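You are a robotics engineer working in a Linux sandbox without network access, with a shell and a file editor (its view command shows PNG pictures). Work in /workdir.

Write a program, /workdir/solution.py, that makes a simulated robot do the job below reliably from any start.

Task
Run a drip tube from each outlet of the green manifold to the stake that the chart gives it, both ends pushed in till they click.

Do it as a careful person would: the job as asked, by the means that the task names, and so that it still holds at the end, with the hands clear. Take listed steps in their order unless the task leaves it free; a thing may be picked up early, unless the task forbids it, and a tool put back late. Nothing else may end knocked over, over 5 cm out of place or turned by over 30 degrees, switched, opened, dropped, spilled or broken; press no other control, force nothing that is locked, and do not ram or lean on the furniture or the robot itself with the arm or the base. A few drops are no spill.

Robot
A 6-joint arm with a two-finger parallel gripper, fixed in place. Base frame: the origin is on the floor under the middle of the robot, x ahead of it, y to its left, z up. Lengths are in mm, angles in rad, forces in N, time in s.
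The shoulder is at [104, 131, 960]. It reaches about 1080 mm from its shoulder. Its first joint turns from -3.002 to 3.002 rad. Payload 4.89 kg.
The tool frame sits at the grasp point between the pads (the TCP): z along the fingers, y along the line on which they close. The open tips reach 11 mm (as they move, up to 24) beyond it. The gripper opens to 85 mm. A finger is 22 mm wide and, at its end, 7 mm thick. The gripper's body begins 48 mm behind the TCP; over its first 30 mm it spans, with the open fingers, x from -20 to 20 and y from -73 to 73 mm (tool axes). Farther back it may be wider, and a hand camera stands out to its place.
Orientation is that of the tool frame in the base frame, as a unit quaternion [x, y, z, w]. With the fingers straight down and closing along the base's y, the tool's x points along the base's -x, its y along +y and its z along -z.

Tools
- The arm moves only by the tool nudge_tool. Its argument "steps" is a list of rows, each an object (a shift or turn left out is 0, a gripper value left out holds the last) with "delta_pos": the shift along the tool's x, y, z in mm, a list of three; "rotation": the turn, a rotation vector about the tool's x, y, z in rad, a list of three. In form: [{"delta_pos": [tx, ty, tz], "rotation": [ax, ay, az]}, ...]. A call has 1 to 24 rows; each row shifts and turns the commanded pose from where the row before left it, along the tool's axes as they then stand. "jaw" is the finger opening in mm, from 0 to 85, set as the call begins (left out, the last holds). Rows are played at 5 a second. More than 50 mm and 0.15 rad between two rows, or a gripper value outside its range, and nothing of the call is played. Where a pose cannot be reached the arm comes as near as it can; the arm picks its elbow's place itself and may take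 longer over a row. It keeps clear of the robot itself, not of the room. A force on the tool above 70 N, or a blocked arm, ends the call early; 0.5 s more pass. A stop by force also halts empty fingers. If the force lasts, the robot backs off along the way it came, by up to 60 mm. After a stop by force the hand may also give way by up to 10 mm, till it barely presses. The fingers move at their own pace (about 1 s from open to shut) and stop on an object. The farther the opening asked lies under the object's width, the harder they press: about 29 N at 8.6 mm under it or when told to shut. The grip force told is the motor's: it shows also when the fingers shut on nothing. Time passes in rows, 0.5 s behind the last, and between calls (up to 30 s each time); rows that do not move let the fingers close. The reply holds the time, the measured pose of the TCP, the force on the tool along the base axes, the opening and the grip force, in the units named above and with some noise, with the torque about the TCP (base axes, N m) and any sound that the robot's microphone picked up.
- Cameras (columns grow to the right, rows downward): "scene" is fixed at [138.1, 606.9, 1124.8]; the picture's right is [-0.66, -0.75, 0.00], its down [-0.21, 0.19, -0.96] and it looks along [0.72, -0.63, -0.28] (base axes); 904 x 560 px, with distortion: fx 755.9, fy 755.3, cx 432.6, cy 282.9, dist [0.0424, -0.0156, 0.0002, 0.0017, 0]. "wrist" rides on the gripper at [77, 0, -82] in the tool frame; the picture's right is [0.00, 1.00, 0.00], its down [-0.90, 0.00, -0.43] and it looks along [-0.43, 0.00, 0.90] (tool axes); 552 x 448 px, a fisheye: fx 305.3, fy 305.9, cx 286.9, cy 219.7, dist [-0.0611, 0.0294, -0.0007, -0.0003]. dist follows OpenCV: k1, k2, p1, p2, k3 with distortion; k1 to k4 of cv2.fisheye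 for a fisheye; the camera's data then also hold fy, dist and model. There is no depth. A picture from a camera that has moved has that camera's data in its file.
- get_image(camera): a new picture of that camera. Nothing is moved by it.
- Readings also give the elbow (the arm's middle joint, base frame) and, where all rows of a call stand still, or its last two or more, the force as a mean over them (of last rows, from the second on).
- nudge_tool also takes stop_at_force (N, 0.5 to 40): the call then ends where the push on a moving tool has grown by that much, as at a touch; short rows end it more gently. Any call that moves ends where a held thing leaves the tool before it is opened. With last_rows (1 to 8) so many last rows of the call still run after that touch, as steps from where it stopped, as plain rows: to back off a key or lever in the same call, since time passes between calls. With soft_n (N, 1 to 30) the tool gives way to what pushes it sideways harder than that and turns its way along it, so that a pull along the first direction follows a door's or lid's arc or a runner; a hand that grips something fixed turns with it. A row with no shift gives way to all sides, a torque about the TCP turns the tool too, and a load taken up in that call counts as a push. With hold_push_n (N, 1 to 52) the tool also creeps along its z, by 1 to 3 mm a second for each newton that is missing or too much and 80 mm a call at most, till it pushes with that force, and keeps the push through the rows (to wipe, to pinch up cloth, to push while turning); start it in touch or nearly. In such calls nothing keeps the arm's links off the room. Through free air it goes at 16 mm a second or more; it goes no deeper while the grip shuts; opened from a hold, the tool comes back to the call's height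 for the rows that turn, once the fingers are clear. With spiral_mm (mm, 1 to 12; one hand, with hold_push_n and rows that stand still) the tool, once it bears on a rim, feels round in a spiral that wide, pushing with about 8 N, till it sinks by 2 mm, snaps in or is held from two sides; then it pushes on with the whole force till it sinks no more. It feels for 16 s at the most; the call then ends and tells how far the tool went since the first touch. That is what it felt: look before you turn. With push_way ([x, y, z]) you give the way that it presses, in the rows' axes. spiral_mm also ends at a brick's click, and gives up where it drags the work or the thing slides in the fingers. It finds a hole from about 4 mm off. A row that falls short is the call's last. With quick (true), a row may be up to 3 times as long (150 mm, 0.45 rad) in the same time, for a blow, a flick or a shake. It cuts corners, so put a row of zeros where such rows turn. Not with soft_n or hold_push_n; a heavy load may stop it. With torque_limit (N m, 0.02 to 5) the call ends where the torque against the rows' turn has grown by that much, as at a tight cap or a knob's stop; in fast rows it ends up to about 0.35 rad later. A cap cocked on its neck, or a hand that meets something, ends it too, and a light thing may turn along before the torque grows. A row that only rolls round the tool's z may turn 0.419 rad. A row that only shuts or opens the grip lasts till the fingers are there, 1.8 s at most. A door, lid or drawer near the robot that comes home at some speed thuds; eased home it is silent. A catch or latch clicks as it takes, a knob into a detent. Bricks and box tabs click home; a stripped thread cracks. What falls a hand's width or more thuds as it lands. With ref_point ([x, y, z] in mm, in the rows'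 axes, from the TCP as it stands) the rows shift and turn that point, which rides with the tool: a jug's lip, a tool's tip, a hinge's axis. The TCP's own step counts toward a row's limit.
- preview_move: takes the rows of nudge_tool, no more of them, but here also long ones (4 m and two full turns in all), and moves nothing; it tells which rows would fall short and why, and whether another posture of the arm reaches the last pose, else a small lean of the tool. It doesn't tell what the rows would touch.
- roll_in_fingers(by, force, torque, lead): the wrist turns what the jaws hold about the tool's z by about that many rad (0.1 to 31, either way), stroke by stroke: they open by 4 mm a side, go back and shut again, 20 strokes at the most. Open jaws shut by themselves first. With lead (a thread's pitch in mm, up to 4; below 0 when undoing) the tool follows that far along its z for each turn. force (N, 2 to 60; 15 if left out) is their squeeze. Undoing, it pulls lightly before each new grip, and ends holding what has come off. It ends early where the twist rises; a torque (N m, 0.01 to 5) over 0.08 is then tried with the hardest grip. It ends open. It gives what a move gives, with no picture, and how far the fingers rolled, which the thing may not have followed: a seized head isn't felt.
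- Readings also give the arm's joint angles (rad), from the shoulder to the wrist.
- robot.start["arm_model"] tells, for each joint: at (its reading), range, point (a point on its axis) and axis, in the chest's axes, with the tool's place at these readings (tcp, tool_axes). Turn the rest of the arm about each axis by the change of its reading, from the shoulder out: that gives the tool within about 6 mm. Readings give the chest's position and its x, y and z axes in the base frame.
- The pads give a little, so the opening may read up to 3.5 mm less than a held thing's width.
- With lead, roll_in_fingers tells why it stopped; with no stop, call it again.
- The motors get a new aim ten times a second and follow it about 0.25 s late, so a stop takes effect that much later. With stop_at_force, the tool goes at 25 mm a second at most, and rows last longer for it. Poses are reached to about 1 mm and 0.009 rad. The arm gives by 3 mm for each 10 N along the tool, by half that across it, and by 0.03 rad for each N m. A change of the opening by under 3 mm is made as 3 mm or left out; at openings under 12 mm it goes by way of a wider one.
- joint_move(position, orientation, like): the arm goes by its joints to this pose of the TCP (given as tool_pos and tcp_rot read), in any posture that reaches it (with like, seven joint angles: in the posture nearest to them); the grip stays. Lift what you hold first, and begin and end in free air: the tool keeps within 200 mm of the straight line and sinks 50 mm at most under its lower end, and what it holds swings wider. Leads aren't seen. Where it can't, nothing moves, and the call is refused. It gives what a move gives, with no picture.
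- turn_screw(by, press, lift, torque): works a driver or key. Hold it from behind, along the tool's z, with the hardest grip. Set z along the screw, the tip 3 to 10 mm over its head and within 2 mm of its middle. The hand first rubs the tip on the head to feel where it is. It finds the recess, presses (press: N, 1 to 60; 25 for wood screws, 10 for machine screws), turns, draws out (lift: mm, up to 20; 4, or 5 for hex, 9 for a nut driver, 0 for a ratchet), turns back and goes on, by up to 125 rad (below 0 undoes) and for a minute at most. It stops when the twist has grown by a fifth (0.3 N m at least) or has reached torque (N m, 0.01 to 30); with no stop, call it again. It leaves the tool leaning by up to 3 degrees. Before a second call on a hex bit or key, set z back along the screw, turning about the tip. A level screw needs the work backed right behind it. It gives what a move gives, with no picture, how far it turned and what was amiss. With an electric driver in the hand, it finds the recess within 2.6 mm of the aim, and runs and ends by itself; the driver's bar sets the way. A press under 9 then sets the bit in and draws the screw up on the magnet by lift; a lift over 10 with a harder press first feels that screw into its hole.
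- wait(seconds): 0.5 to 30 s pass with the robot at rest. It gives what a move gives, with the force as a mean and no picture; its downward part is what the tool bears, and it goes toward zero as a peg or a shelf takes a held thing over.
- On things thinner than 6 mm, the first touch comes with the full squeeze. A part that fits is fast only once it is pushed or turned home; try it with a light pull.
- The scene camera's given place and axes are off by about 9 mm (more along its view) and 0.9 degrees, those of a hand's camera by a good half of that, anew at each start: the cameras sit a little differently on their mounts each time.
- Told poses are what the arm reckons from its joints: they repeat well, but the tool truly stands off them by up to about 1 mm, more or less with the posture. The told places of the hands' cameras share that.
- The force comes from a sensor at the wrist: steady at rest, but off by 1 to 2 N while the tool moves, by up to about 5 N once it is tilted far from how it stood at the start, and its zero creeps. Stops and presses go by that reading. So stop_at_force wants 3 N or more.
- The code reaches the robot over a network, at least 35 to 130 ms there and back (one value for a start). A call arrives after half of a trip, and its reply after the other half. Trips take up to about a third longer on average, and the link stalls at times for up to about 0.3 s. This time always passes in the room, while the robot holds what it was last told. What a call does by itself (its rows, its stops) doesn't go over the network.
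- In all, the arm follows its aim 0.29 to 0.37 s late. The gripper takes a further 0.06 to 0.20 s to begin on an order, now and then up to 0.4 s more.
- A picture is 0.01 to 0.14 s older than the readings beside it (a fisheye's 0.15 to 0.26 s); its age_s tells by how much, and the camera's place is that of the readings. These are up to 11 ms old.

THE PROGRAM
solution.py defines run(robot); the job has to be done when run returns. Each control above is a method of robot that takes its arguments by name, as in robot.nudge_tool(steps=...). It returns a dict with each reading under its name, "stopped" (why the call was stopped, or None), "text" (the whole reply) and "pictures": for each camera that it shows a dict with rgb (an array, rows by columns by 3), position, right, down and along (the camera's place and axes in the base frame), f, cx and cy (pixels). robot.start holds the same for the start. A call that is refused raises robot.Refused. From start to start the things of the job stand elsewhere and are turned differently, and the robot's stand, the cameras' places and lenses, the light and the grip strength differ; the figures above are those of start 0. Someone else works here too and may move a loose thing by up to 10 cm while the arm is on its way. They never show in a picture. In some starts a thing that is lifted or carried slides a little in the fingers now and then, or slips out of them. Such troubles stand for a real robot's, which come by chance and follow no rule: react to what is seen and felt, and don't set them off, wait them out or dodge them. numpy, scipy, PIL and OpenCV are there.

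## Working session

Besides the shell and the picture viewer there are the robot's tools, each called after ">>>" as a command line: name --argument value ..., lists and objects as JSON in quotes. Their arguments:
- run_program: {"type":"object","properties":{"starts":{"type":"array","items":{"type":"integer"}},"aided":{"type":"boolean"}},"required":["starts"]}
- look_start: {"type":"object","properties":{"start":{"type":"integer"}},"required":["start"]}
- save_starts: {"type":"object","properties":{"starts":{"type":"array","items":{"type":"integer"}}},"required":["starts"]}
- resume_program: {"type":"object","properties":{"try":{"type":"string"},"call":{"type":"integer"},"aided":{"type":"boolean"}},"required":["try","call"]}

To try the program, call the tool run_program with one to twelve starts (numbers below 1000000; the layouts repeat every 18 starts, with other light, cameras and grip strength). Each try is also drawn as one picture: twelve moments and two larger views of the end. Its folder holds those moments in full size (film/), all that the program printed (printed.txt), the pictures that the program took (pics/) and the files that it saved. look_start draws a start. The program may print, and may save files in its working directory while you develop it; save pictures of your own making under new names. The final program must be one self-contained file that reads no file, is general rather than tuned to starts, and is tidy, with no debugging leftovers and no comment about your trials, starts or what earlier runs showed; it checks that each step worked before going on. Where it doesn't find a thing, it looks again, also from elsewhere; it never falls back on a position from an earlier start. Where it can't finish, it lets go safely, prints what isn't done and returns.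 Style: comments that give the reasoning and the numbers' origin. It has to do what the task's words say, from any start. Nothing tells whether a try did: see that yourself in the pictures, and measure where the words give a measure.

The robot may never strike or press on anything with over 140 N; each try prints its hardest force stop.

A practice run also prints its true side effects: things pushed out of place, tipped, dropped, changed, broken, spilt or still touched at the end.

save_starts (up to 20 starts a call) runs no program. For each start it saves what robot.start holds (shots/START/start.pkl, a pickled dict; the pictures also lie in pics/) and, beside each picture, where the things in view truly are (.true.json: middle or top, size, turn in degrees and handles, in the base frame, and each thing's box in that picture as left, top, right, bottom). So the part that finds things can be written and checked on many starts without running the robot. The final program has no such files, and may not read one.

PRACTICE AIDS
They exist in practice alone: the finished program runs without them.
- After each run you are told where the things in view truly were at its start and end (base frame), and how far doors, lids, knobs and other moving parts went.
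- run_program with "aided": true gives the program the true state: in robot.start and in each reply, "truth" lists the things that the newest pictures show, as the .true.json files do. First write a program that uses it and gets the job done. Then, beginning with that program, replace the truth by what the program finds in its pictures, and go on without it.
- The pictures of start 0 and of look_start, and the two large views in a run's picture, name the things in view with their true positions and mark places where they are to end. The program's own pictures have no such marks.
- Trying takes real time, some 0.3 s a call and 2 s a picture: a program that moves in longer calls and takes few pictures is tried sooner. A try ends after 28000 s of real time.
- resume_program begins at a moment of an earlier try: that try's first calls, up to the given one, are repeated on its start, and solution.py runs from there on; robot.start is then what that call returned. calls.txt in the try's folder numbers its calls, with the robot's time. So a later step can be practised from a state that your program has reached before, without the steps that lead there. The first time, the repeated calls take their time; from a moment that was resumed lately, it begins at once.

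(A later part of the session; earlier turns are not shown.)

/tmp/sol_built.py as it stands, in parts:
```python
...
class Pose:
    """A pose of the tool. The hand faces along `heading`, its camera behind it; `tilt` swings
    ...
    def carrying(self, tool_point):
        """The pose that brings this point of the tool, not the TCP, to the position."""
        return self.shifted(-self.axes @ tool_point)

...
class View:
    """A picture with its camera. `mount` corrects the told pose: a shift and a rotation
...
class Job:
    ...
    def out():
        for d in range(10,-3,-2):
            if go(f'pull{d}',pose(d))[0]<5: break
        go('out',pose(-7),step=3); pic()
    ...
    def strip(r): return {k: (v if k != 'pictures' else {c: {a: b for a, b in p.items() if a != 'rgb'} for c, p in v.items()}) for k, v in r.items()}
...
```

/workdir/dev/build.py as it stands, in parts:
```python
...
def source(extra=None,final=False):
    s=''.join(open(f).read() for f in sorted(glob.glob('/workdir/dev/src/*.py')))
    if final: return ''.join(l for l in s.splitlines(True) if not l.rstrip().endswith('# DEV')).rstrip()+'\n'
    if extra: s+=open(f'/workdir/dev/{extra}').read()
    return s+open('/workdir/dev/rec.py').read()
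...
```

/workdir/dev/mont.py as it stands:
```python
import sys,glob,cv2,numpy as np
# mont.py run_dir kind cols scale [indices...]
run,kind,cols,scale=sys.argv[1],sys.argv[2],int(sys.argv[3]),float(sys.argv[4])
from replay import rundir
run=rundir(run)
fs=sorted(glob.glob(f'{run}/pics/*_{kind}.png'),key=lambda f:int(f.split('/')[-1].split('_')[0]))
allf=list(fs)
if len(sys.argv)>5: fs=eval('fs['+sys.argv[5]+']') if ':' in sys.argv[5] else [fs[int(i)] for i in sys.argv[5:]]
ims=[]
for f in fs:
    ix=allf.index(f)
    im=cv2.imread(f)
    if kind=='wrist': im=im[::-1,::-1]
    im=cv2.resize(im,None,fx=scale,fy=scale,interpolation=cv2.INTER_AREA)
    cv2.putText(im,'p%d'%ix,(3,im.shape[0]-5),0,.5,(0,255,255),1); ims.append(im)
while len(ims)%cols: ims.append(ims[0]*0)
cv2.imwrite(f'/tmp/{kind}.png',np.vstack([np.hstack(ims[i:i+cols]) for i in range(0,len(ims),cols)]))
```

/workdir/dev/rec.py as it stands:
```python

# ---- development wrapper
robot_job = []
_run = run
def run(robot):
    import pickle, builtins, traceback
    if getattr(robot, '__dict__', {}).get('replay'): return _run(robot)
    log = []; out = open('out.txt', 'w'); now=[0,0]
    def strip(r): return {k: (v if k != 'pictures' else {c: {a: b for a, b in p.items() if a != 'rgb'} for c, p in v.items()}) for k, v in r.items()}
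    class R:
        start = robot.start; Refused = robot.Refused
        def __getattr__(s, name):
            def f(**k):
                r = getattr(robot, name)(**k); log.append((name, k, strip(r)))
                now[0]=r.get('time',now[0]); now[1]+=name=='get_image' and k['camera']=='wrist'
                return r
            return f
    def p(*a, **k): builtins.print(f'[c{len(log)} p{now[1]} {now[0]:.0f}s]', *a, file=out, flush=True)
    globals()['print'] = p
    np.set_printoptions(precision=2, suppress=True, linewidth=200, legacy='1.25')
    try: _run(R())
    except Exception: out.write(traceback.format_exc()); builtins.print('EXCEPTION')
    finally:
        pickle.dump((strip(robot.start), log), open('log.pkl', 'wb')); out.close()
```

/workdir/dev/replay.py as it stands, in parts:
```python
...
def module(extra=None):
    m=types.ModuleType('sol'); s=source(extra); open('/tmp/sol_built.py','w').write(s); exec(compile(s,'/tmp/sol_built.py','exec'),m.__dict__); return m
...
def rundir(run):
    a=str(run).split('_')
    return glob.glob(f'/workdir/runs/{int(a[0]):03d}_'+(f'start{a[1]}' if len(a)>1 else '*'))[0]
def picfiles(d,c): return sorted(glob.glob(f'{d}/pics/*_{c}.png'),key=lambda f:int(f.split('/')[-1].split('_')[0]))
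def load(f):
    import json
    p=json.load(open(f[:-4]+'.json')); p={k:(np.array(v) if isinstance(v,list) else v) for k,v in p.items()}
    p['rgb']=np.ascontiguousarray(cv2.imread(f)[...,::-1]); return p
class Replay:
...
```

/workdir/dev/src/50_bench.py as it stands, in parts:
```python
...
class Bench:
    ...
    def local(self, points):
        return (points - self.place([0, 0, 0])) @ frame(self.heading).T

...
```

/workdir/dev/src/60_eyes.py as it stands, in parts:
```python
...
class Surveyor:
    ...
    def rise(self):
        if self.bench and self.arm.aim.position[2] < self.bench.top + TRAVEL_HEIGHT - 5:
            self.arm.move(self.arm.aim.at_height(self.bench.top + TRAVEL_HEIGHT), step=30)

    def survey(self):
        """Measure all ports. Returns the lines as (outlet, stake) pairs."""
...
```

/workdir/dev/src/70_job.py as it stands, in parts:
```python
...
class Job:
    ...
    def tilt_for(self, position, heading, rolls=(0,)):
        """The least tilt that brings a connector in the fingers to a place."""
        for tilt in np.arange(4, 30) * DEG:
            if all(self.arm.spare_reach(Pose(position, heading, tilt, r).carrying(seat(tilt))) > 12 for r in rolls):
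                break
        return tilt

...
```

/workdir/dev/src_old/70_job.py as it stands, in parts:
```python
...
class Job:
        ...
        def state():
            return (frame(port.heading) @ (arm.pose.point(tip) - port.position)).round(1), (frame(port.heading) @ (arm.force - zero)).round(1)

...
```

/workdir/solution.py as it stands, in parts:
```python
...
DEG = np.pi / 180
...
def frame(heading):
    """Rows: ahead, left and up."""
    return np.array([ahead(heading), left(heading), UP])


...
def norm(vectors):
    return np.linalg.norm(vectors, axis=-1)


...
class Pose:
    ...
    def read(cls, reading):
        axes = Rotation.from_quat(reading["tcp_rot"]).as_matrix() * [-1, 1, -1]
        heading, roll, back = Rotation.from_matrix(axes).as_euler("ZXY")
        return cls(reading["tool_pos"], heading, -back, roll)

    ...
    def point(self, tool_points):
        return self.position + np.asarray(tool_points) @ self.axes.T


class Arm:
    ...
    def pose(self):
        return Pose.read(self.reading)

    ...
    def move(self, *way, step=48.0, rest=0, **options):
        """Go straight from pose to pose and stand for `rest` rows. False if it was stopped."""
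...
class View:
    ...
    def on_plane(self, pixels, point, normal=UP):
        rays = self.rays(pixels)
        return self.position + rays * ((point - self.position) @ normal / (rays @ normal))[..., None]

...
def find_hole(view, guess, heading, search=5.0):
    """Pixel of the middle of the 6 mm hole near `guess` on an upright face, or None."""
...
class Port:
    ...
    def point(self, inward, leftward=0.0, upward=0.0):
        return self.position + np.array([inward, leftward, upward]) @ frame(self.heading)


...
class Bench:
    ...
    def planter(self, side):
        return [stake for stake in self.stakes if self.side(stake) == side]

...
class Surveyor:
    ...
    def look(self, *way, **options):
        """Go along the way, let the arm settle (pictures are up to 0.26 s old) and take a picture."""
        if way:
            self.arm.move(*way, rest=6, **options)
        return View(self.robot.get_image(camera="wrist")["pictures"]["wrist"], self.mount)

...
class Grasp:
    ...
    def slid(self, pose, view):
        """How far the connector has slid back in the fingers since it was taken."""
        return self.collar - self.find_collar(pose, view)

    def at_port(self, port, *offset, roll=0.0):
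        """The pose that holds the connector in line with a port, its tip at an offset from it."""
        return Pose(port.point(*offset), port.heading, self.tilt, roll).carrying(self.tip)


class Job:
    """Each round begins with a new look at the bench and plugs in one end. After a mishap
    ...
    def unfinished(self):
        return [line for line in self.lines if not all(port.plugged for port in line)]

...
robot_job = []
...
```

```bash
cd /workdir; python3 - <<'E'
n=0
for l in open('runs/017_start11/out.txt'):
    if 'planter' in l or 'take' in l: print(l.strip()[:150])
    if '  log' in l:
        n+=1
        if n in(2,3,4,5):
            for e in eval(l.split('log',1)[1]): print(e)
            print()
        if n==5: break
E
python3 dev/mont.py 17_11 wrist 3 1 43 44 45 46 47 60
```

```text
[c56 p25 105s] take True 0.0 [-0.02 -0.   10.67] tilt 4 roll 30 collar -20.25
[c80 p33 159s] take True 12.8 [ 0.65 -0.    0.75] tilt 4 roll 0 collar -19.25
[c124 p43 266s] take True 12.8 [-0.33 -0.    0.6 ] tilt 4 roll 0 collar -19.75
[c128 p44 275s] planter [-0.2+0.3j -0.1+0.6j -0.4-0.1j] -0.1
[c130 p45 279s] before the stake of line 4 -1.0 [ 0.65 -0.01  0.  ]
(3.0, 0, 1.6, 0.3, -1.2, 3.3, 0.7, 3.2)
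(5.0, 0, 2.7, 0.2, -1.6, 7.7, 1.6, 1.9)
(5.5, 2, 3.3, 0.3, -1.6, 7.8, 2.1, 1.2)
(6.0, 2, 3.6, 0.3, -1.6, 6.4, 0.9, 2.4)
(6.5, 2, 3.5, 0.1, -2.0, 7.4, 1.4, 2.8)
(7.0, 2, 6.6, 0.1, -1.6, -0.7, -1.2, 3.7)
(9.0, 2, 7.3, 0.1, -1.6, 4.6, -0.8, 3.6)
(10.0, 2, 7.7, 0.2, -1.3, 7.6, -0.6, 2.2)
(10.5, 2, 7.9, 0.1, -1.3, 8.1, -0.8, 2.4)
(11.0, 2, 8.0, 0.0, -1.3, 7.1, -0.7, 3.1)
(11.5, 2, 8.6, -0.1, -1.7, 8.9, -0.5, 2.6)
(12.0, 2, 8.9, -0.2, -1.6, 8.7, -1.6, 3.3)
(12.5, 2, 9.2, -0.3, -1.6, 8.8, -1.2, 3.3)
(13.0, 2, 9.5, -0.6, -1.4, 9.5, -1.1, 3.0)
(13.5, 2, 10.2, -0.5, -1.4, 9.6, -0.5, 2.9)
(14.0, 2, 10.6, -0.8, -1.4, 10.1, -0.8, 3.6)

[c150 p46 345s] pushed the stake of line 4  10.6 slid -1.25
(12.6, 0, 9.0, -1.0, -1.3, 9.7, -0.9, 2.9)
(13.1, 2, 10.2, -1.0, -1.4, 7.6, -0.6, 3.1)
(13.6, 2, 10.4, -1.1, -1.3, 8.8, -0.9, 3.3)
(14.1, 2, 10.6, -1.2, -1.2, 9.5, -1.5, 3.2)
(14.6, 2, 11.0, -1.2, -1.2, 10.1, -1.3, 4.1)
(15.1, 2, 11.4, -1.5, -1.3, 11.4, -0.6, 3.4)
(15.6, 2, 11.9, -1.8, -1.4, 10.0, 0.2, 3.9)
(16.1, 2, 12.1, -1.9, -1.3, 11.6, -0.6, 3.6)
(16.6, 2, 12.7, -2.1, -1.3, 10.4, 0.2, 3.8)
(17.1, 2, 13.0, -2.3, -1.3, 11.0, 0.5, 3.6)
(17.6, 2, 13.6, -2.4, -1.3, 11.8, 1.1, 2.9)
(18.1, 2, 14.2, -2.6, -1.2, 10.4, 0.0, 3.5)
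(18.6, 2, 14.7, -2.7, -1.2, 9.7, 1.4, 3.7)
(19.1, 2, 15.2, -2.9, -1.4, 8.9, 0.8, 3.9)
(19.6, 2, 17.0, -3.3, -0.8, 5.8, 1.3, 4.6)

[c168 p47 409s] pushed the stake of line 4  17.0 slid 1.0
(19.0, 0, 15.8, -3.3, -0.7, 7.4, 2.3, 7.4)
(19.5, 2, 16.8, -3.2, -0.7, 5.7, 2.7, 5.7)
(20.5, 2, 17.2, -3.2, -0.7, 7.6, 2.3, 5.2)
(21.0, 2, 17.6, -3.3, -0.9, 8.9, 2.5, 6.8)
(21.5, 2, 17.9, -3.5, -1.0, 9.6, 2.9, 6.2)
(22.0, 2, 21.1, -4.0, -0.8, -0.4, 1.9, 7.9)
(24.0, 2, 22.8, -3.6, -0.5, -0.3, 0.9, 8.6)
(26.0, 2, 24.7, -3.8, -0.6, 0.8, 0.7, 8.4)
(28.0, 2, 27.3, -3.9, -0.1, 0.7, 0.5, 6.6)

[c180 p48 447s] pushed the stake of line 4  27.3 slid -1.25
[c204 p57 497s] planter [-17. -4.8j -12. -4.7j -21.7-4.7j] -3.9
[c215 p60 525s] take True 12.8 [-0.23 -0.    0.72] tilt 4 roll 0 collar -19.25
[c219 p61 534s] planter [-0.2-0.1j  0. +0.2j -0.6-0.1j] -0.3
[c221 p62 538s] before the stake of line 4 -0.75 [0.57 0.31 0.  ]
(3.0, 0, 2.5, 0.5, -0.3, 2.4, -0.5, -0.0)
(5.0, 0, 4.5, -0.0, -0.2, 2.6, 0.1, 0.1)
(7.0, 0, 6.6, -0.3, -0.1, 3.0, -0.3, -0.4)
(9.0, 0, 8.4, -0.1, -0.2, 2.7, 1.4, -0.4)
(11.0, 0, 11.0, 0.1, -0.3, 2.9, 1.5, 1.0)
(13.0, 0, 12.9, 0.0, -0.2, 2.3, 1.2, 0.7)
(15.0, 0, 14.9, 0.1, -0.3, 3.4, -0.1, 0.2)
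(17.0, 0, 16.8, -0.2, -0.3, 3.0, 1.0, 0.6)
(19.0, 0, 18.9, 0.0, -0.3, 2.7, 0.1, 0.4)
(21.0, 0, 20.5, 0.2, -0.2, 3.0, 0.6, 1.9)
```

View /tmp/wrist.png

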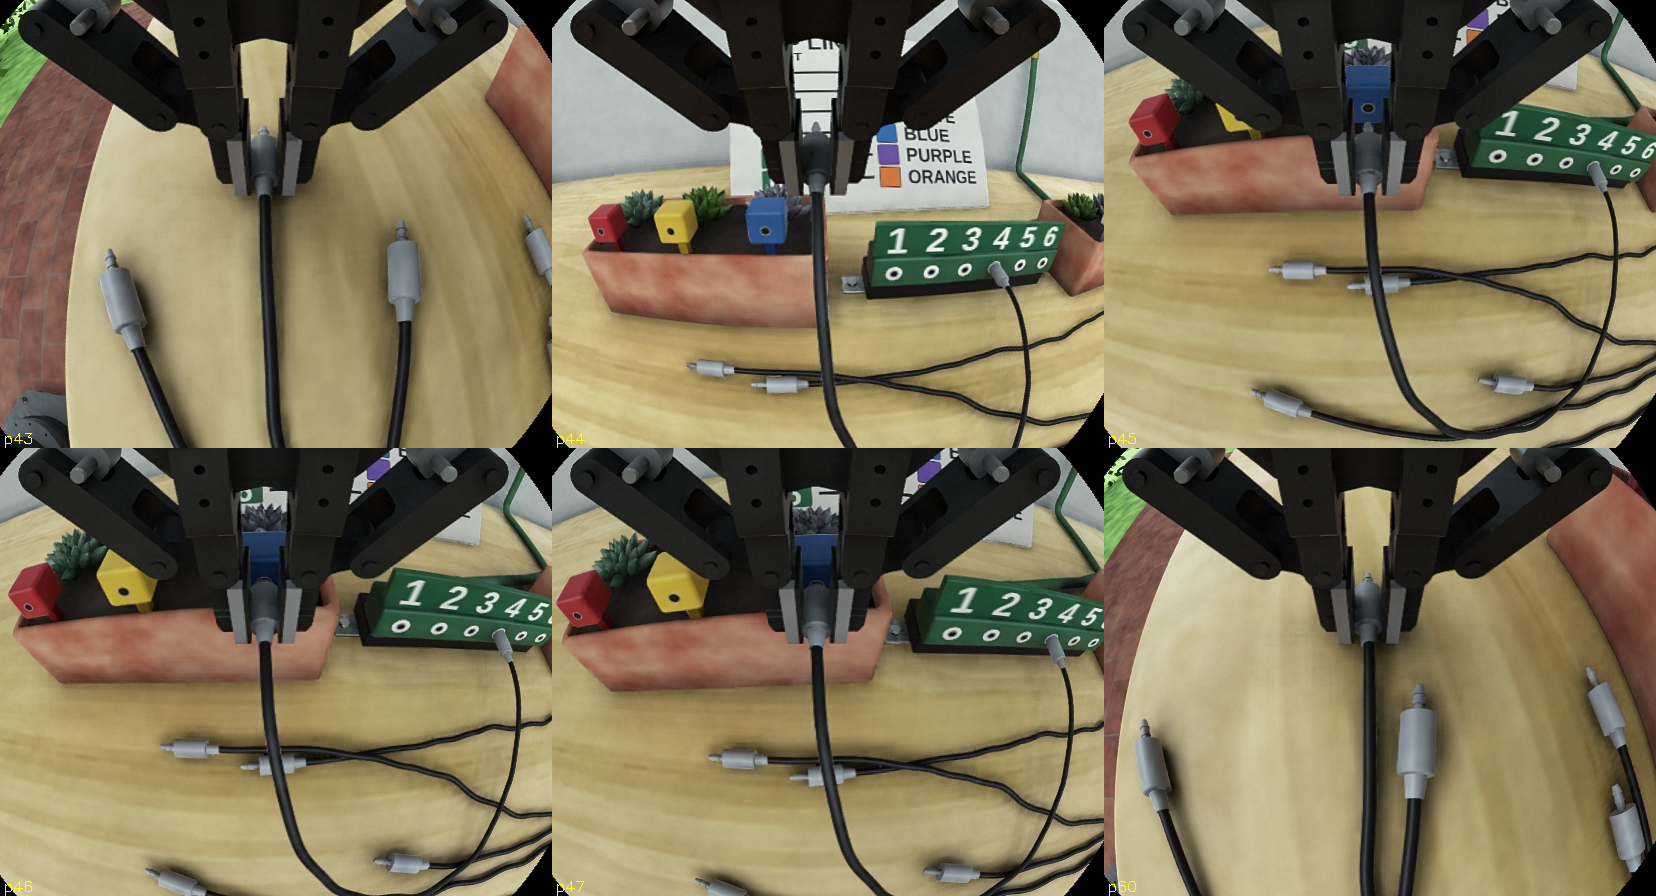

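```bash
cd /workdir/dev; ls; cat replay.py build.py; ls -t exp*.py | head -3; cat $(ls -t exp*.py | head -1) | cut -c1-200 | head -60; cat src/30_view.py | sed -n 1,125p
```

```text
ba0.py
ba1.py
build.py
data.py
ed.py
exp_back.py
exp_lay.py
exp_plug.py
exp_probe.py
exp_survey.py
geo.py
lib0.py
mont.py
plog.py
rec.py
replay.py
src
src_old
t_chart.py
t_choose.py
t_map.py
import pickle,glob,cv2,numpy as np,types,sys
from build import source
np.set_printoptions(precision=2,suppress=True,linewidth=200,legacy='1.25')
def module(extra=None):
    m=types.ModuleType('sol'); s=source(extra); open('/tmp/sol_built.py','w').write(s); exec(compile(s,'/tmp/sol_built.py','exec'),m.__dict__); return m
class End(BaseException): pass
def rundir(run):
    a=str(run).split('_')
    return glob.glob(f'/workdir/runs/{int(a[0]):03d}_'+(f'start{a[1]}' if len(a)>1 else '*'))[0]
def picfiles(d,c): return sorted(glob.glob(f'{d}/pics/*_{c}.png'),key=lambda f:int(f.split('/')[-1].split('_')[0]))
def load(f):
    import json
    p=json.load(open(f[:-4]+'.json')); p={k:(np.array(v) if isinstance(v,list) else v) for k,v in p.items()}
    p['rgb']=np.ascontiguousarray(cv2.imread(f)[...,::-1]); return p
class Replay:
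    class Refused(Exception): pass
    def __init__(s,run,until=10**9):
        s.replay=True; s.dir=rundir(run); s.start,s.log=pickle.load(open(s.dir+'/log.pkl','rb')); s.i=0; s.until=until
        s.files={c:picfiles(s.dir,c) for c in ('scene','wrist')}; s.n={'scene':0,'wrist':0}; s.fill(s.start)
    def fill(s,r):
        for c,p in r['pictures'].items():
            p['rgb']=np.ascontiguousarray(cv2.imread(s.files[c][s.n[c]])[...,::-1]); s.n[c]+=1
    def __getattr__(s,name):
        def f(**k):
            if s.i>=min(len(s.log),s.until): raise End()
            n,kk,r=s.log[s.i]; s.i+=1
            if n!=name: print('DIVERGED at',s.i,n,name); raise End()
            r=dict(r); r['pictures']={c:dict(p) for c,p in r['pictures'].items()}; s.fill(r); return r
        return f
import sys,glob,re
def source(extra=None,final=False):
    s=''.join(open(f).read() for f in sorted(glob.glob('/workdir/dev/src/*.py')))
    if final: return ''.join(l for l in s.splitlines(True) if not l.rstrip().endswith('# DEV')).rstrip()+'\n'
    if extra: s+=open(f'/workdir/dev/{extra}').read()
    return s+open('/workdir/dev/rec.py').read()
if __name__=='__main__':
    a=sys.argv[1] if len(sys.argv)>1 else None
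    s=source(final=True) if a=='final' else source(a)
    compile(s,'solution.py','exec'); open('/workdir/solution.py','w').write(s)
exp_probe.py
exp_lay.py
exp_back.py
def run(robot):
    arm=Arm(robot); p0=arm.aim; F=frame(p0.heading)
    tip=seat(p0.tilt)+BARB_TIP*np.array([-np.cos(p0.tilt),0,np.sin(p0.tilt)])+[0,0,.8]
    hole=p0.point(tip)+7*F[0]
    off=np.array([0,-0.1,-0.5])
    def pose(d,roll=0): return Pose(hole+(off+[d,0,0])@F,p0.heading,p0.tilt,roll*DEG).carrying(tip)
    arm.move(pose(-7),rest=6); z=arm.force; t0=np.array(arm.reading['wrist_torque'])
    def pic():
        v=View(robot.get_image(camera='wrist')['pictures']['wrist'])
        a=np.arange(-10,6,.25); pts=arm.pose.point(tip)+np.outer(a-42,F[0])+2.5*UP
        print('  collar',a[np.gradient(ndimage.gaussian_filter1d(v.sample(pts).max(-1),2)).argmax()])
    def go(name,*way,**k):
        arm.heard=''
        arm.move(*way,rest=3,**k); p=F@(arm.pose.point(tip)-hole); f=F@(arm.force-z)
        print(name,p.round(1),f.round(1),(F@(arm.reading['wrist_torque']-t0)).round(2),arm.heard)
        if p[0]>4: off[1:]+=np.clip(0.1*f[1:],-.3,.3)
        return p[0],-f[0]
    def out():
        for d in range(10,-3,-2):
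            if go(f'pull{d}',pose(d))[0]<5: break
        go('out',pose(-7),step=3); pic()
    pic()
    # twisting up to the jump, plain after it
    go('push',pose(8),step=2)
    for d in np.arange(8,26,1.):
        p,f=go(f'tw{d}',pose(d,12),pose(d,-12),pose(d))
        if p>10 or arm.heard: break
    pic()
    for d in np.arange(d,26,1.):
        if arm.heard or f>33: break
        p,f=go(f'plain{d}',pose(d))
    pic(); out()
    go('push',pose(8),step=2)
    for d in np.arange(9,26,1):
        p,f=go(f'plain{d}',pose(d))
        if arm.heard or f>36: break
    pic(); out()
    go('push',pose(8),step=2)
    for d in np.arange(7,22,.7):
        p,f=go(f'TW{d:.1f}',pose(d,24),pose(d,-24),pose(d))
        if arm.heard or f>20: break
    pic(); out()
# ---------------------------------------------------------------------------- pictures

class View:
    """A picture with its camera. `mount` corrects the told pose: a shift and a rotation
    vector, both in the camera's axes."""

    def __init__(self, picture, mount=np.zeros(6)):
        self.picture = picture
        self.rgb = picture["rgb"]
        u, _, vt = np.linalg.svd(np.array([picture["right"], picture["down"], picture["along"]]).T)
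        self.position = picture["position"] + u @ vt @ mount[:3]
        self.axes = u @ vt @ Rotation.from_rotvec(mount[3:]).as_matrix()
        self.focal = np.array([picture["f"], picture.get("fy", picture["f"])])
        self.centre = np.array([picture["cx"], picture["cy"]])
        self.dist = np.array(picture.get("dist", np.zeros(5)), float)
        self.fisheye = picture.get("model") == "fisheye"

    def project(self, points):
        q = (np.asarray(points, float) - self.position) @ self.axes
        r = np.hypot(q[..., 0], q[..., 1]) + 1e-9
        if self.fisheye:
            t, terms = np.arctan2(r, q[..., 2]), self.dist[:4]
        else:
            t, terms = r / np.maximum(q[..., 2], 1e-3), self.dist[[0, 1, 4]]
        bent = t * np.polyval([*terms[::-1], 1], t * t)
        return q[..., :2] * (bent / r)[..., None] * self.focal + self.centre

    def rays(self, pixels):
        pixels = np.asarray(pixels, float)
        undistort = cv2.fisheye.undistortPoints if self.fisheye else cv2.undistortPoints
        flat = undistort(((pixels - self.centre) / self.focal).reshape(-1, 1, 2), np.eye(3), self.dist)[:, 0]
        rays = np.c_[flat, np.ones(len(flat))] @ self.axes.T
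        return (rays / norm(rays)[:, None]).reshape(pixels.shape[:-1] + (3,))

    def on_plane(self, pixels, point, normal=UP):
        rays = self.rays(pixels)
        return self.position + rays * ((point - self.position) @ normal / (rays @ normal))[..., None]

    def sample(self, points, layer=None):
        """Colours, or values of a layer of the picture, at an array of points; 0 outside it."""
        layer = self.rgb if layer is None else layer
        pixels = self.project(points).astype(np.float32)
        values = cv2.remap(np.asarray(layer, np.float32), pixels.reshape(-1, pixels.shape[-2], 2), None, cv2.INTER_LINEAR)
        return values.reshape(pixels.shape[:-1] + layer.shape[2:])


def triangulate(sightings):
    """The point nearest to the rays of (view, pixel) pairs."""
    across = [np.eye(3) - np.outer(ray, ray) for ray in (view.rays(pixel) for view, pixel in sightings)]
    return np.linalg.solve(sum(across), sum(a @ view.position for a, (view, _) in zip(across, sightings)))


def disc(radius):
    return cv2.getStructuringElement(cv2.MORPH_ELLIPSE, (2 * radius + 1,) * 2)


def is_green(rgb):
    """The manifold's paint, about (40, 85, 55). Leaves have less blue than red."""
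    r, g, b = np.moveaxis(np.asarray(rgb, np.float32), -1, 0)
    return (g > 1.35 * r + 3) & (g > 1.08 * b) & (b > 0.85 * r)


def find_outlet_row(view):
    """The outlets from left to right, or None: an evenly spaced, level row of white marks on
    green, with more marks (the numbers) above it. The nominal pitch gives their distance."""
    rgb = cv2.GaussianBlur(view.rgb, (0, 0), 0.7)
    green = is_green(rgb)
    solid = cv2.morphologyEx(green.astype(np.uint8), cv2.MORPH_CLOSE, disc(7))
    labels, count = ndimage.label(cv2.morphologyEx(solid, cv2.MORPH_OPEN, disc(3)))
    best, row = 0.12, None
    for label in 1 + np.flatnonzero(np.bincount(labels.ravel(), minlength=count + 1)[1:] > 400):
        hull = cv2.convexHull(np.argwhere(labels == label)[:, ::-1].astype(np.int32))
        patch = cv2.fillConvexPoly(np.zeros_like(solid), hull, 1) > 0
        white = patch & (rgb.min(2) > 1.2 * np.median(rgb[patch & green, 1]))
        marks, found = ndimage.label(white, np.ones((3, 3)))
        share = np.bincount(marks.ravel(), minlength=found + 1)[1:] / patch.sum()
        kept = 1 + np.flatnonzero((share > 0.002) & (share < 0.05))
        if not LINES < len(kept) < 30:
            continue
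        pixels = np.array(ndimage.center_of_mass(white, marks, kept))[:, ::-1]
        if view.rays(pixels)[:, 2].max() > -0.1:
            continue
        level = view.on_plane(pixels, view.position - UP) - view.position
        for a, b in itertools.permutations(level, 2):
            pitch = norm(b - a) / (LINES - 1)
            gaps = norm(np.linspace(a, b, LINES)[:, None] - level) / pitch
            above = np.cross(b - a, level - a)[:, 2] / norm(b - a) / pitch
            if np.cross(b, a)[2] > 0 and gaps.min(1).max() < best and (above > 0.4).sum() >= 4:
                best = gaps.min(1).max()
                row = view.position + level[gaps.argmin(1)] * OUTLET_PITCH / pitch
    return row


def find_dark_dots(view):
    """Pixels that may be holes, best first: spots darker than all of a ring round them."""
    light = cv2.GaussianBlur(view.rgb.max(2).astype(np.float32), (0, 0), 0.6)
    radii = np.array([2.5, 3.3, 4.3, 5.6, 7.3, 9.5])
    scores = []
    for radius in radii:
        shifts = radius * np.array([ahead(a)[:2] * [1, 0.85] for a in np.arange(12) * 30 * DEG])
        ring = np.min([cv2.warpAffine(light, np.c_[np.eye(2), s], light.shape[::-1]) for s in shifts], 0)
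        scores.append((ring - cv2.GaussianBlur(light, (0, 0), radius / 5)) / (ring + 30))
    score = np.max(scores, 0)
    peaks = np.argwhere((score > 0.3) & (score == cv2.dilate(score, disc(5))))
    return sorted((p[::-1].astype(float) for p in peaks), key=lambda p: -score[int(p[1]), int(p[0])])


def find_hole(view, guess, heading, search=5.0):
    """Pixel of the middle of the 6 mm hole near `guess` on an upright face, or None."""
    cell = 0.25
    x, y = np.meshgrid(*[np.arange(-search - 8, search + 8.1, cell)] * 2)
    face = view.sample(guess + x[..., None] * left(heading) + y[..., None] * UP).max(-1)
    r = np.hypot(*np.mgrid[-26:27, -26:27]) * cell

    def mean_over(image, where):
        return cv2.filter2D(image, -1, (where / where.sum()).astype(np.float32))

    rim = (r > 4.3) & (r < 6)
    dark, light = mean_over(face, r < 2), mean_over(face, rim)
    uneven = np.sqrt(np.maximum(mean_over(face * face, rim) - light ** 2, 0))
    score = np.where(np.hypot(x, y) <= search, (light - dark - 1.5 * uneven) / (light + 20), 0)
    peak = np.unravel_index(score.argmax(), score.shape)
    if score[peak] < 0.3:
        return None
    darkness = np.clip((0.6 - (face - dark[peak]) / (light[peak] - dark[peak])) / 0.4, 0, 1)
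```

```bash
cd /workdir/dev; cat > state.py <<'E'
# state.py RUN CALL exp.py : replay RUN's own program up to CALL, embed the job's state, build solution.py with exp.py
import sys,types,pickle,base64,zlib,io,contextlib,os,numpy as np
from replay import *
from build import source
def job_at(run,call):
    cache=f'/tmp/state_{run}_{call}.pkl'
    if os.path.exists(cache): return open(cache,'rb').read()
    m=types.ModuleType('sol'); sys.modules['sol']=m
    exec(compile(open(rundir(run)+'/solution.py').read(),'old','exec'),m.__dict__)
    try:
        with contextlib.redirect_stdout(io.StringIO()): m.run(Replay(run,call))
    except End: pass
    j=m.robot_job[-1]
    d=dict(job={k:v for k,v in j.__dict__.items() if k not in('arm','eyes','snapshot')},aim=j.arm.aim,mount=j.eyes.mount)
    b=pickle.dumps(d); open(cache,'wb').write(b); return b
if __name__=='__main__':
    b=base64.b64encode(zlib.compress(job_at(sys.argv[1],int(sys.argv[2])))).decode()
    pre=f'''
def restore(robot):
    import pickle,base64,zlib,io
    class U(pickle.Unpickler):
        def find_class(s,m,n): return globals()[n] if m=='sol' else super().find_class(m,n)
    d=U(io.BytesIO(zlib.decompress(base64.b64decode("{b}")))).load()
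    job=Job(robot); job.__dict__.update(d['job']); job.arm.aim=d['aim']; job.eyes.mount=d['mount']; job.eyes.bench=job.bench
    robot_job.append(job)
    return job
'''
    open('/workdir/dev/_exp.py','w').write(pre+open(sys.argv[3]).read())
    s=source('_exp.py'); compile(s,'s','exec'); open('/workdir/solution.py','w').write(s); print(len(s))
E
cat > exp_down.py <<'E'
def run(robot):
    job=restore(robot); arm,eyes,grasp=job.arm,job.eyes,job.grasp
    port=job.unfinished()[0][1]; F=frame(port.heading)
    others=sorted([s for s in job.bench.planter(1) if s is not port],key=lambda s:norm(s.position-port.position))
    arm.move(rest=4); idle=arm.force
    def shift():
        v=eyes.look(); d=[]
        for s in others:
            p=find_hole(v,s.position,s.heading,12)
            d.append(F@(v.on_plane(p,s.position)-s.position) if p is not None else np.full(3,np.nan))
        print('   planter',d[0][:2],d[1][:2],'->',(2*d[0]-d[1])[0].round(1),'slid',grasp.slid(arm.pose,v))
    def go(d,z,*rolls):
        arm.move(*(grasp.at_port(port,d,0,z,roll=r*DEG) for r in (*rolls,0)),rest=3)
        p,f=F@(arm.pose.point(grasp.tip)-port.position),F@(idle-arm.force)
        print(d,z,rolls,p.round(1),f.round(1),arm.heard); return p,f
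    go(-3,0); shift(); go(2,0); go(3,-.5); shift()
    for z in (-1.5,-2.5,-3.5): go(3.5,z)
    shift(); d=3.5
    for i in range(24):
        p,f=go(d,z)
        if f[0]<4+i*.4: d+=1
        p,f=go(d,z,25,-25)
        if f[2]>-7: z-=.5
        if i%2: shift()
        if 'snap' in arm.heard or d>22 or z<-8: break
    shift()
E
time python3 state.py 17_11 221 exp_down.py; sed -n 218,224p ../runs/017_start11/calls.txt | cut -c1-150
```

```text
72594
218 534.4 s nudge_tool
219 534.4 s get_image
220 537.7 s nudge_tool
221 537.7 s get_image
222 539.2 s nudge_tool
223 540.4 s nudge_tool
224 541.6 s nudge_tool
real	1m2.620s
user	1m2.886s
sys	0m0.411s
```

>>> resume_program --try "017_start11" --call 221

```text
start 11: the program ran to its end; ended at 605 s after 36 calls; force stops 0; side effects: dl tube5 a is still touched; picture: runs/018_start11/film.png
truly, at the start (base frame, mm): drip tube middle [662.0, 102.0, 736.0]; tube connector middle [612.0, 325.0, 739.0], turned -163.0 degrees; tube connector middle [655.0, -125.0, 739.0], turned -4.0 degrees; drip tube middle [700.0, 99.0, 736.0]; tube connector middle [720.0, 327.0, 739.0], turned 0.0 degrees; tube connector middle [670.0, -127.0, 739.0], turned 4.0 degrees; drip tube middle [729.0, -48.0, 736.0]; tube connector middle [731.0, 180.0, 739.0], turned -12.0 degrees; tube connector middle [774.0, -273.0, 739.0], turned -163.0 degrees; drip tube middle [770.0, 102.0, 738.0]; tube connector middle [817.0, 325.0, 740.0], turned -109.0 degrees; tube connector middle [737.0, -120.0, 739.0], turned 22.0 degrees; drip tube middle [828.0, 38.0, 736.0]; tube connector middle [805.0, 268.0, 739.0], turned 48.0 degrees; tube connector middle [855.0, -191.0, 739.0], turned 118.0 degrees; drip tube middle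 [834.0, 152.0, 737.0]
truly, at the end (base frame, mm): drip tube middle [662.0, 102.0, 736.0]; tube connector middle [612.0, 325.0, 739.0], turned -163.0 degrees; tube connector middle [655.0, -125.0, 739.0], turned -3.0 degrees; drip tube middle [700.0, 99.0, 736.0]; tube connector middle [719.0, 328.0, 739.0], turned 1.0 degrees; tube connector middle [670.0, -127.0, 739.0], turned 3.0 degrees; drip tube middle [729.0, -48.0, 736.0]; tube connector middle [731.0, 180.0, 739.0], turned -10.0 degrees; tube connector middle [774.0, -273.0, 739.0], turned -165.0 degrees; drip tube middle [770.0, 102.0, 738.0]; tube connector middle [813.0, 325.0, 740.0], turned -8.0 degrees; tube connector middle [736.0, -120.0, 739.0], turned -170.0 degrees; drip tube middle [829.0, 38.0, 736.0]; tube connector middle [804.0, 268.0, 739.0], turned 22.0 degrees; tube connector middle [858.0, -191.0, 739.0], turned -179.0 degrees; drip tube middle [757.0, 164.0, 772.0]
```

```bash
cd /workdir; cat runs/018_start11/out.txt
```

```text
[c2 p0 541s] -3 0 () [-2.7  0.4 -0.1] [-0.1 -0.2  0.8] 
[c3 p1 541s]    planter [0.4  0.42] [0.4 0.9] -> 0.4 slid -0.5
[c4 p1 542s] 2 0 () [ 1.5  0.3 -0. ] [-0.3 -0.3  0.6] 
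[c5 p1 544s] 3 -0.5 () [ 2.3  0.4 -0.3] [ 2.7 -0.6  1. ] 
[c6 p2 544s]    planter [0.11 0.06] [0.04 0.29] -> 0.2 slid -0.25
[c7 p2 545s] 3.5 -1.5 () [ 3.3  0.3 -0.3] [ 2.6 -0.2 -1.3] 
[c8 p2 546s] 3.5 -2.5 () [ 3.6  0.1 -0.4] [ 2.7 -1.2 -2.8] 
[c9 p2 548s] 3.5 -3.5 () [ 3.7  0.1 -0.5] [ 2.7  0.  -4.5] 
[c10 p3 548s]    planter [ 0.97 -0.07] [0.53 0.17] -> 1.4 slid -0.25
[c11 p3 549s] 3.5 -3.5 () [ 3.7  0.1 -0.5] [ 2.7 -0.  -4.5] 
[c12 p3 554s] 4.5 -3.5 (25, -25) [ 4.7  0.4 -3.1] [ 0.2 -0.6  1. ] 
[c13 p3 555s] 4.5 -4.0 () [ 4.7  0.4 -4.2] [ 0.1 -0.6  0.8] 
[c14 p3 559s] 5.5 -4.0 (25, -25) [ 5.8  0.1 -4. ] [ 0.  -0.7  0.8] 
[c15 p4 559s]    planter [ 4.12 -0.56] [ 2.51 -0.24] -> 5.7 slid -0.5
[c16 p4 561s] 5.5 -4.5 () [ 5.8  0.  -4.8] [ 0.1 -0.8  0.7] 
[c17 p4 565s] 6.5 -4.5 (25, -25) [ 6.3  0.4 -4.8] [ 0.3 -0.7  1. ] 
[c18 p4 566s] 6.5 -5.0 () [ 6.3  0.5 -4.9] [-0.5 -0.4  1.1] 
[c19 p4 571s] 7.5 -5.0 (25, -25) [ 7.6  0.5 -5.3] [ 0.1 -0.9  0.4] 
[c20 p5 571s]    planter [ 5.3  -1.07] [ 3.14 -0.64] -> 7.5 slid -0.5
[c21 p5 572s] 7.5 -5.5 () [ 7.6  0.5 -5.3] [ 0.  -0.6  0.3] 
[c22 p5 576s] 8.5 -5.5 (25, -25) [ 8.8  0.2 -5.2] [-0.2 -0.4  0.4] 
[c23 p5 578s] 8.5 -6.0 () [ 8.6  0.4 -6.2] [-0.4 -0.1  0.2] 
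[c24 p5 582s] 9.5 -6.0 (25, -25) [ 9.4  0.5 -5.8] [ 0.2 -0.8  1.2] 
[c25 p6 582s]    planter [ 6.06 -1.7 ] [ 3.29 -1.52] -> 8.8 slid 0.0
[c26 p6 584s] 9.5 -6.5 () [ 9.1  0.4 -6.8] [ 0.1 -0.4  0.7] 
[c27 p6 588s] 10.5 -6.5 (25, -25) [10.9  0.4 -6.4] [ 0.  -0.7  0.7] 
[c28 p6 589s] 10.5 -7.0 () [10.8  0.4 -7.2] [ 0.2 -0.7  0.7] 
[c29 p6 594s] 11.5 -7.0 (25, -25) [11.2  0.4 -6.5] [-0.5 -0.7  0.4] 
[c30 p7 594s]    planter [ 7.56 -2.21] [ 4.06 -2.  ] -> 11.1 slid 0.0
[c31 p7 595s] 11.5 -7.5 () [11.2  0.3 -7.4] [-0.2 -0.1  0.1] 
[c32 p7 599s] 12.5 -7.5 (25, -25) [12.1  0.3 -7.1] [ 0.5 -0.7  1.3] 
[c33 p7 601s] 12.5 -8.0 () [12.2  0.6 -7.9] [-0.1 -0.5  1.1] 
[c34 p7 605s] 13.5 -8.0 (25, -25) [13.6  0.4 -8.2] [ 0.4 -1.1  1. ] 
[c35 p8 605s]    planter [ 9.11 -2.89] [ 4.9  -2.79] -> 13.3 slid -0.25
[c36 p9 605s]    planter [ 9.19 -2.86] [ 5.02 -2.69] -> 13.4 slid -0.25
```

```bash
cd /workdir/dev; cat > t_shift.py <<'E'
import sys,pickle,io
from replay import *
from state import job_at
m=module()
class U(pickle.Unpickler):
    def find_class(s,mod,n): return getattr(m,n) if mod=='sol' else super().find_class(mod,n)
run,call=sys.argv[1],int(sys.argv[2])
d=U(io.BytesIO(job_at(run,call))).load(); b=d['job']['bench']
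fs=picfiles(rundir(run),'wrist')
print([ (s.name[-1],b.local(s.position).round()) for s in b.planter(1)])
for i in map(int,sys.argv[3:]):
    v=m.View(load(fs[i]),d['mount']); out=[]
    for s in b.planter(1):
        p=m.find_hole(v,s.position,s.heading,14)
        out.append(None if p is None else (m.frame(s.heading)@(v.on_plane(p,s.position)-s.position))[:2])
    print(i,*out)
E
(python3 t_shift.py 17_11 130 44 45 46 47 48 & python3 t_shift.py 17_0 108 36 37 38 ; wait)
```

```text
[('1', array([ 34., 262., 102.])), ('2', array([ 43., 334., 102.])), ('4', array([ 25., 191., 102.]))]
36 [-0.1  -0.08] [ 0.05 -0.09] [-0. -0.]
37 None [0.21 0.37] [0.35 0.13]
38 [8.23 1.42] [6.24 1.3 ] None
[('1', array([-25., 264., 102.])), ('2', array([-25., 336., 102.])), ('4', array([-26., 192., 102.]))]
44 [ 0.06 -0.01] [-0.03  0.34] [ 0. -0.]
45 None [0.76 0.99] [ 0.65 -0.01]
46 [ 1.81 -1.08] [ 0.95 -0.77] None
47 [ 5.04 -3.52] [ 2.41 -3.07] None
48 None None None
```

```bash
cd /workdir/dev; cat > exp_slide.py <<'E'
def run(robot):
    job=Job(robot); arm,eyes=job.arm,job.eyes; robot_job.append(job)
    job.lines=eyes.survey(); bench=job.bench=eyes.bench
    corner=np.array([-11,0,24.])
    for side,k in ((1,0),(-1,2)):
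        port=sorted(bench.planter(side),key=lambda s:abs(bench.local(s.position)[1]))[k]; F=frame(port.heading)
        tilt=job.tilt_for(port.point(25),port.heading)
        def pose(d,z=-4): return Pose(port.point(d,0,z),port.heading,tilt).carrying(corner)
        eyes.rise(); arm.move(pose(-10,60),jaw=0); arm.move(pose(-10),step=15); arm.move(pose(-3),rest=4); idle=arm.force
        def go(d):
            arm.heard=''
            arm.move(pose(d),rest=2); p,f=F@(arm.pose.point(corner)-port.position),F@(idle-arm.force)
            return f'{p[0]:.1f}:{f[0]:.1f}/{f[2]:.0f}{arm.heard}'
        print(side,bench.local(port.position),*[go(d) for d in np.arange(0,17,1.)])
        go(5)
        print(side,*[go(d) for d in np.arange(13,22,1.)])
        go(5); arm.move(pose(5,60))
    eyes.rise()
E
python3 build.py exp_slide.py
```

```text
(no output)
```

>>> run_program --starts '[0,2,11,4]'

```text
start 0: the program ran to its end; ended at 141 s after 99 calls; force stops 0; side effects: none; picture: runs/019_start0/film.png
truly, at the start (base frame, mm): drip tube middle [715.0, -48.0, 739.0]; tube connector middle [726.0, 183.0, 743.0], turned 9.0 degrees; tube connector middle [700.0, -278.0, 743.0], turned -180.0 degrees; drip tube middle [694.0, 64.0, 739.0]; tube connector middle [706.0, 291.0, 743.0], turned -167.0 degrees; tube connector middle [643.0, -161.0, 743.0], turned -13.0 degrees; drip tube middle [807.0, 2.0, 743.0]; tube connector middle [787.0, 232.0, 743.0], turned -166.0 degrees; tube connector middle [836.0, -226.0, 743.0], turned -2.0 degrees; drip tube middle [880.0, 228.0, 739.0]; tube connector middle [776.0, 421.0, 743.0], turned -145.0 degrees; tube connector middle [888.0, 5.0, 743.0], turned -9.0 degrees; drip tube middle [794.0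, 95.0, 739.0]; tube connector middle [768.0, 325.0, 743.0], turned 19.0 degrees; tube connector middle [801.0, -135.0, 743.0], turned 131.0 degrees; drip tube middle [849.0, 76.0, 739.0]
truly, at the end (base frame, mm): drip tube middle [715.0, -48.0, 739.0]; tube connector middle [726.0, 183.0, 743.0], turned 9.0 degrees; tube connector middle [700.0, -278.0, 743.0], turned -180.0 degrees; drip tube middle [694.0, 64.0, 739.0]; tube connector middle [706.0, 291.0, 743.0], turned -167.0 degrees; tube connector middle [643.0, -161.0, 743.0], turned -13.0 degrees; drip tube middle [807.0, 2.0, 743.0]; tube connector middle [787.0, 232.0, 743.0], turned -166.0 degrees; tube connector middle [836.0, -226.0, 743.0], turned -2.0 degrees; drip tube middle [880.0, 228.0, 739.0]; tube connector middle [776.0, 421.0, 743.0], turned -145.0 degrees; tube connector middle [888.0, 5.0, 743.0], turned -9.0 degrees; drip tube middle [794.0, 95.0, 739.0]; tube connector middle [768.0, 325.0, 743.0], turned 19.0 degrees; tube connector middle [801.0, -135.0, 743.0], turned 131.0 degrees; drip tube middle [849.0, 76.0, 739.0]

start 2: the program ran to its end; ended at 145 s after 99 calls; force stops 0; side effects: none; picture: runs/019_start2/film.png
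truly, at the start (base frame, mm): drip tube middle [643.0, -141.0, 735.0]; tube connector middle [624.0, 87.0, 737.0], turned -172.0 degrees; tube connector middle [675.0, -370.0, 737.0], turned 2.0 degrees; drip tube middle [631.0, -57.0, 734.0]; tube connector middle [574.0, 162.0, 737.0], turned -170.0 degrees; tube connector middle [619.0, -283.0, 737.0], turned 147.0 degrees; drip tube middle [729.0, -147.0, 735.0]; tube connector middle [668.0, 73.0, 737.0], turned -141.0 degrees; tube connector middle [738.0, -374.0, 737.0], turned -4.0 degrees; drip tube middle [715.0, 21.0, 734.0]; tube connector middle [721.0, 252.0, 737.0], turned 35.0 degrees; tube connector middle [710.0, -210.0, 737.0], turned 82.0 degrees; drip tube middle [741.0, -35.0, 736.0]; tube connector middle [768.0, 193.0, 737.0], turned 172.0 degrees; tube connector middle [761.0, -261.0, 737.0], turned 13.0 degrees; drip tube middle [761.0, 50.0, 735.0]
truly, at the end (base frame, mm): drip tube middle [643.0, -141.0, 735.0]; tube connector middle [624.0, 87.0, 737.0], turned -172.0 degrees; tube connector middle [675.0, -370.0, 737.0], turned 2.0 degrees; drip tube middle [631.0, -57.0, 734.0]; tube connector middle [574.0, 162.0, 737.0], turned -170.0 degrees; tube connector middle [619.0, -283.0, 737.0], turned 147.0 degrees; drip tube middle [729.0, -147.0, 735.0]; tube connector middle [668.0, 73.0, 737.0], turned -141.0 degrees; tube connector middle [738.0, -374.0, 737.0], turned -4.0 degrees; drip tube middle [715.0, 21.0, 734.0]; tube connector middle [721.0, 252.0, 737.0], turned 35.0 degrees; tube connector middle [710.0, -210.0, 737.0], turned 82.0 degrees; drip tube middle [741.0, -35.0, 736.0]; tube connector middle [768.0, 193.0, 737.0], turned 172.0 degrees; tube connector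 middle [761.0, -261.0, 737.0], turned 13.0 degrees; drip tube middle [761.0, 50.0, 735.0]

start 11: the program ran to its end; ended at 140 s after 99 calls; force stops 0; side effects: none; picture: runs/019_start11/film.png
truly, at the start (base frame, mm): drip tube middle [662.0, 102.0, 736.0]; tube connector middle [612.0, 325.0, 739.0], turned -163.0 degrees; tube connector middle [655.0, -125.0, 739.0], turned -4.0 degrees; drip tube middle [700.0, 99.0, 736.0]; tube connector middle [720.0, 327.0, 739.0], turned 0.0 degrees; tube connector middle [670.0, -127.0, 739.0], turned 4.0 degrees; drip tube middle [729.0, -48.0, 736.0]; tube connector middle [731.0, 180.0, 739.0], turned -12.0 degrees; tube connector middle [774.0, -273.0, 739.0], turned -163.0 degrees; drip tube middle [770.0, 102.0, 738.0]; tube connector middle [817.0, 325.0, 740.0], turned -109.0 degrees; tube connector middle [737.0, -120.0, 739.0], turned 22.0 degrees; drip tube middle [828.0, 38.0, 736.0]; tube connector middle [805.0, 268.0, 739.0], turned 48.0 degrees; tube connector middle [855.0, -191.0, 739.0], turned 118.0 degrees; drip tube middle [834.0, 152.0, 737.0]
truly, at the end (base frame, mm): drip tube middle [662.0, 102.0, 736.0]; tube connector middle [612.0, 325.0, 739.0], turned -163.0 degrees; tube connector middle [655.0, -125.0, 739.0], turned -4.0 degrees; drip tube middle [700.0, 99.0, 736.0]; tube connector middle [720.0, 327.0, 739.0], turned 0.0 degrees; tube connector middle [670.0, -127.0, 739.0], turned 4.0 degrees; drip tube middle [729.0, -48.0, 736.0]; tube connector middle [731.0, 180.0, 739.0], turned -12.0 degrees; tube connector middle [774.0, -273.0, 739.0], turned -163.0 degrees; drip tube middle [770.0, 102.0, 738.0]; tube connector middle [817.0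, 325.0, 740.0], turned -109.0 degrees; tube connector middle [737.0, -120.0, 739.0], turned 22.0 degrees; drip tube middle [828.0, 38.0, 736.0]; tube connector middle [805.0, 268.0, 739.0], turned 48.0 degrees; tube connector middle [855.0, -191.0, 739.0], turned 118.0 degrees; drip tube middle [834.0, 152.0, 737.0]

start 4: the program ran to its end; ended at 154 s after 99 calls; force stops 0; side effects: none; picture: runs/019_start4/film.png
truly, at the start (base frame, mm): drip tube middle [721.0, -13.0, 738.0]; tube connector middle [688.0, 211.0, 740.0], turned -155.0 degrees; tube connector middle [673.0, -227.0, 740.0], turned -32.0 degrees; drip tube middle [707.0, 91.0, 736.0]; tube connector middle [730.0, 321.0, 740.0], turned 126.0 degrees; tube connector middle [681.0, -138.0, 740.0], turned 154.0 degrees; drip tube middle [778.0, -48.0, 737.0]; tube connector middle [754.0, 181.0, 740.0], turned 12.0 degrees; tube connector middle [783.0, -275.0, 740.0], turned -161.0 degrees; drip tube middle [905.0, 91.0, 736.0]; tube connector middle [907.0, 322.0, 740.0], turned 159.0 degrees; tube connector middle [902.0, -140.0, 740.0], turned 5.0 degrees; drip tube middle [834.0, -32.0, 738.0]; tube connector middle [887.0, 189.0, 740.0], turned -22.0 degrees; tube connector middle [848.0, -257.0, 740.0], turned -168.0 degrees; drip tube middle [832.0, 135.0, 737.0]
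truly, at the end (base frame, mm): drip tube middle [721.0, -13.0, 738.0]; tube connector middle [688.0, 211.0, 740.0], turned -155.0 degrees; tube connector middle [673.0, -227.0, 740.0], turned -32.0 degrees; drip tube middle [707.0, 91.0, 736.0]; tube connector middle [730.0, 321.0, 740.0], turned 126.0 degrees; tube connector middle [681.0, -138.0, 740.0], turned 154.0 degrees; drip tube middle [778.0, -48.0, 737.0]; tube connector middle [754.0, 181.0, 740.0], turned 12.0 degrees; tube connector middle [783.0, -275.0, 740.0], turned -161.0 degrees; drip tube middle [905.0, 91.0, 736.0]; tube connector middle [907.0, 322.0, 740.0], turned 159.0 degrees; tube connector middle [902.0, -140.0, 740.0], turned 5.0 degrees; drip tube middle [834.0, -32.0, 738.0]; tube connector middle [887.0, 189.0, 740.0], turned -22.0 degrees; tube connector middle [848.0, -257.0, 740.0], turned -168.0 degrees; drip tube middle [832.0, 135.0, 737.0]
```

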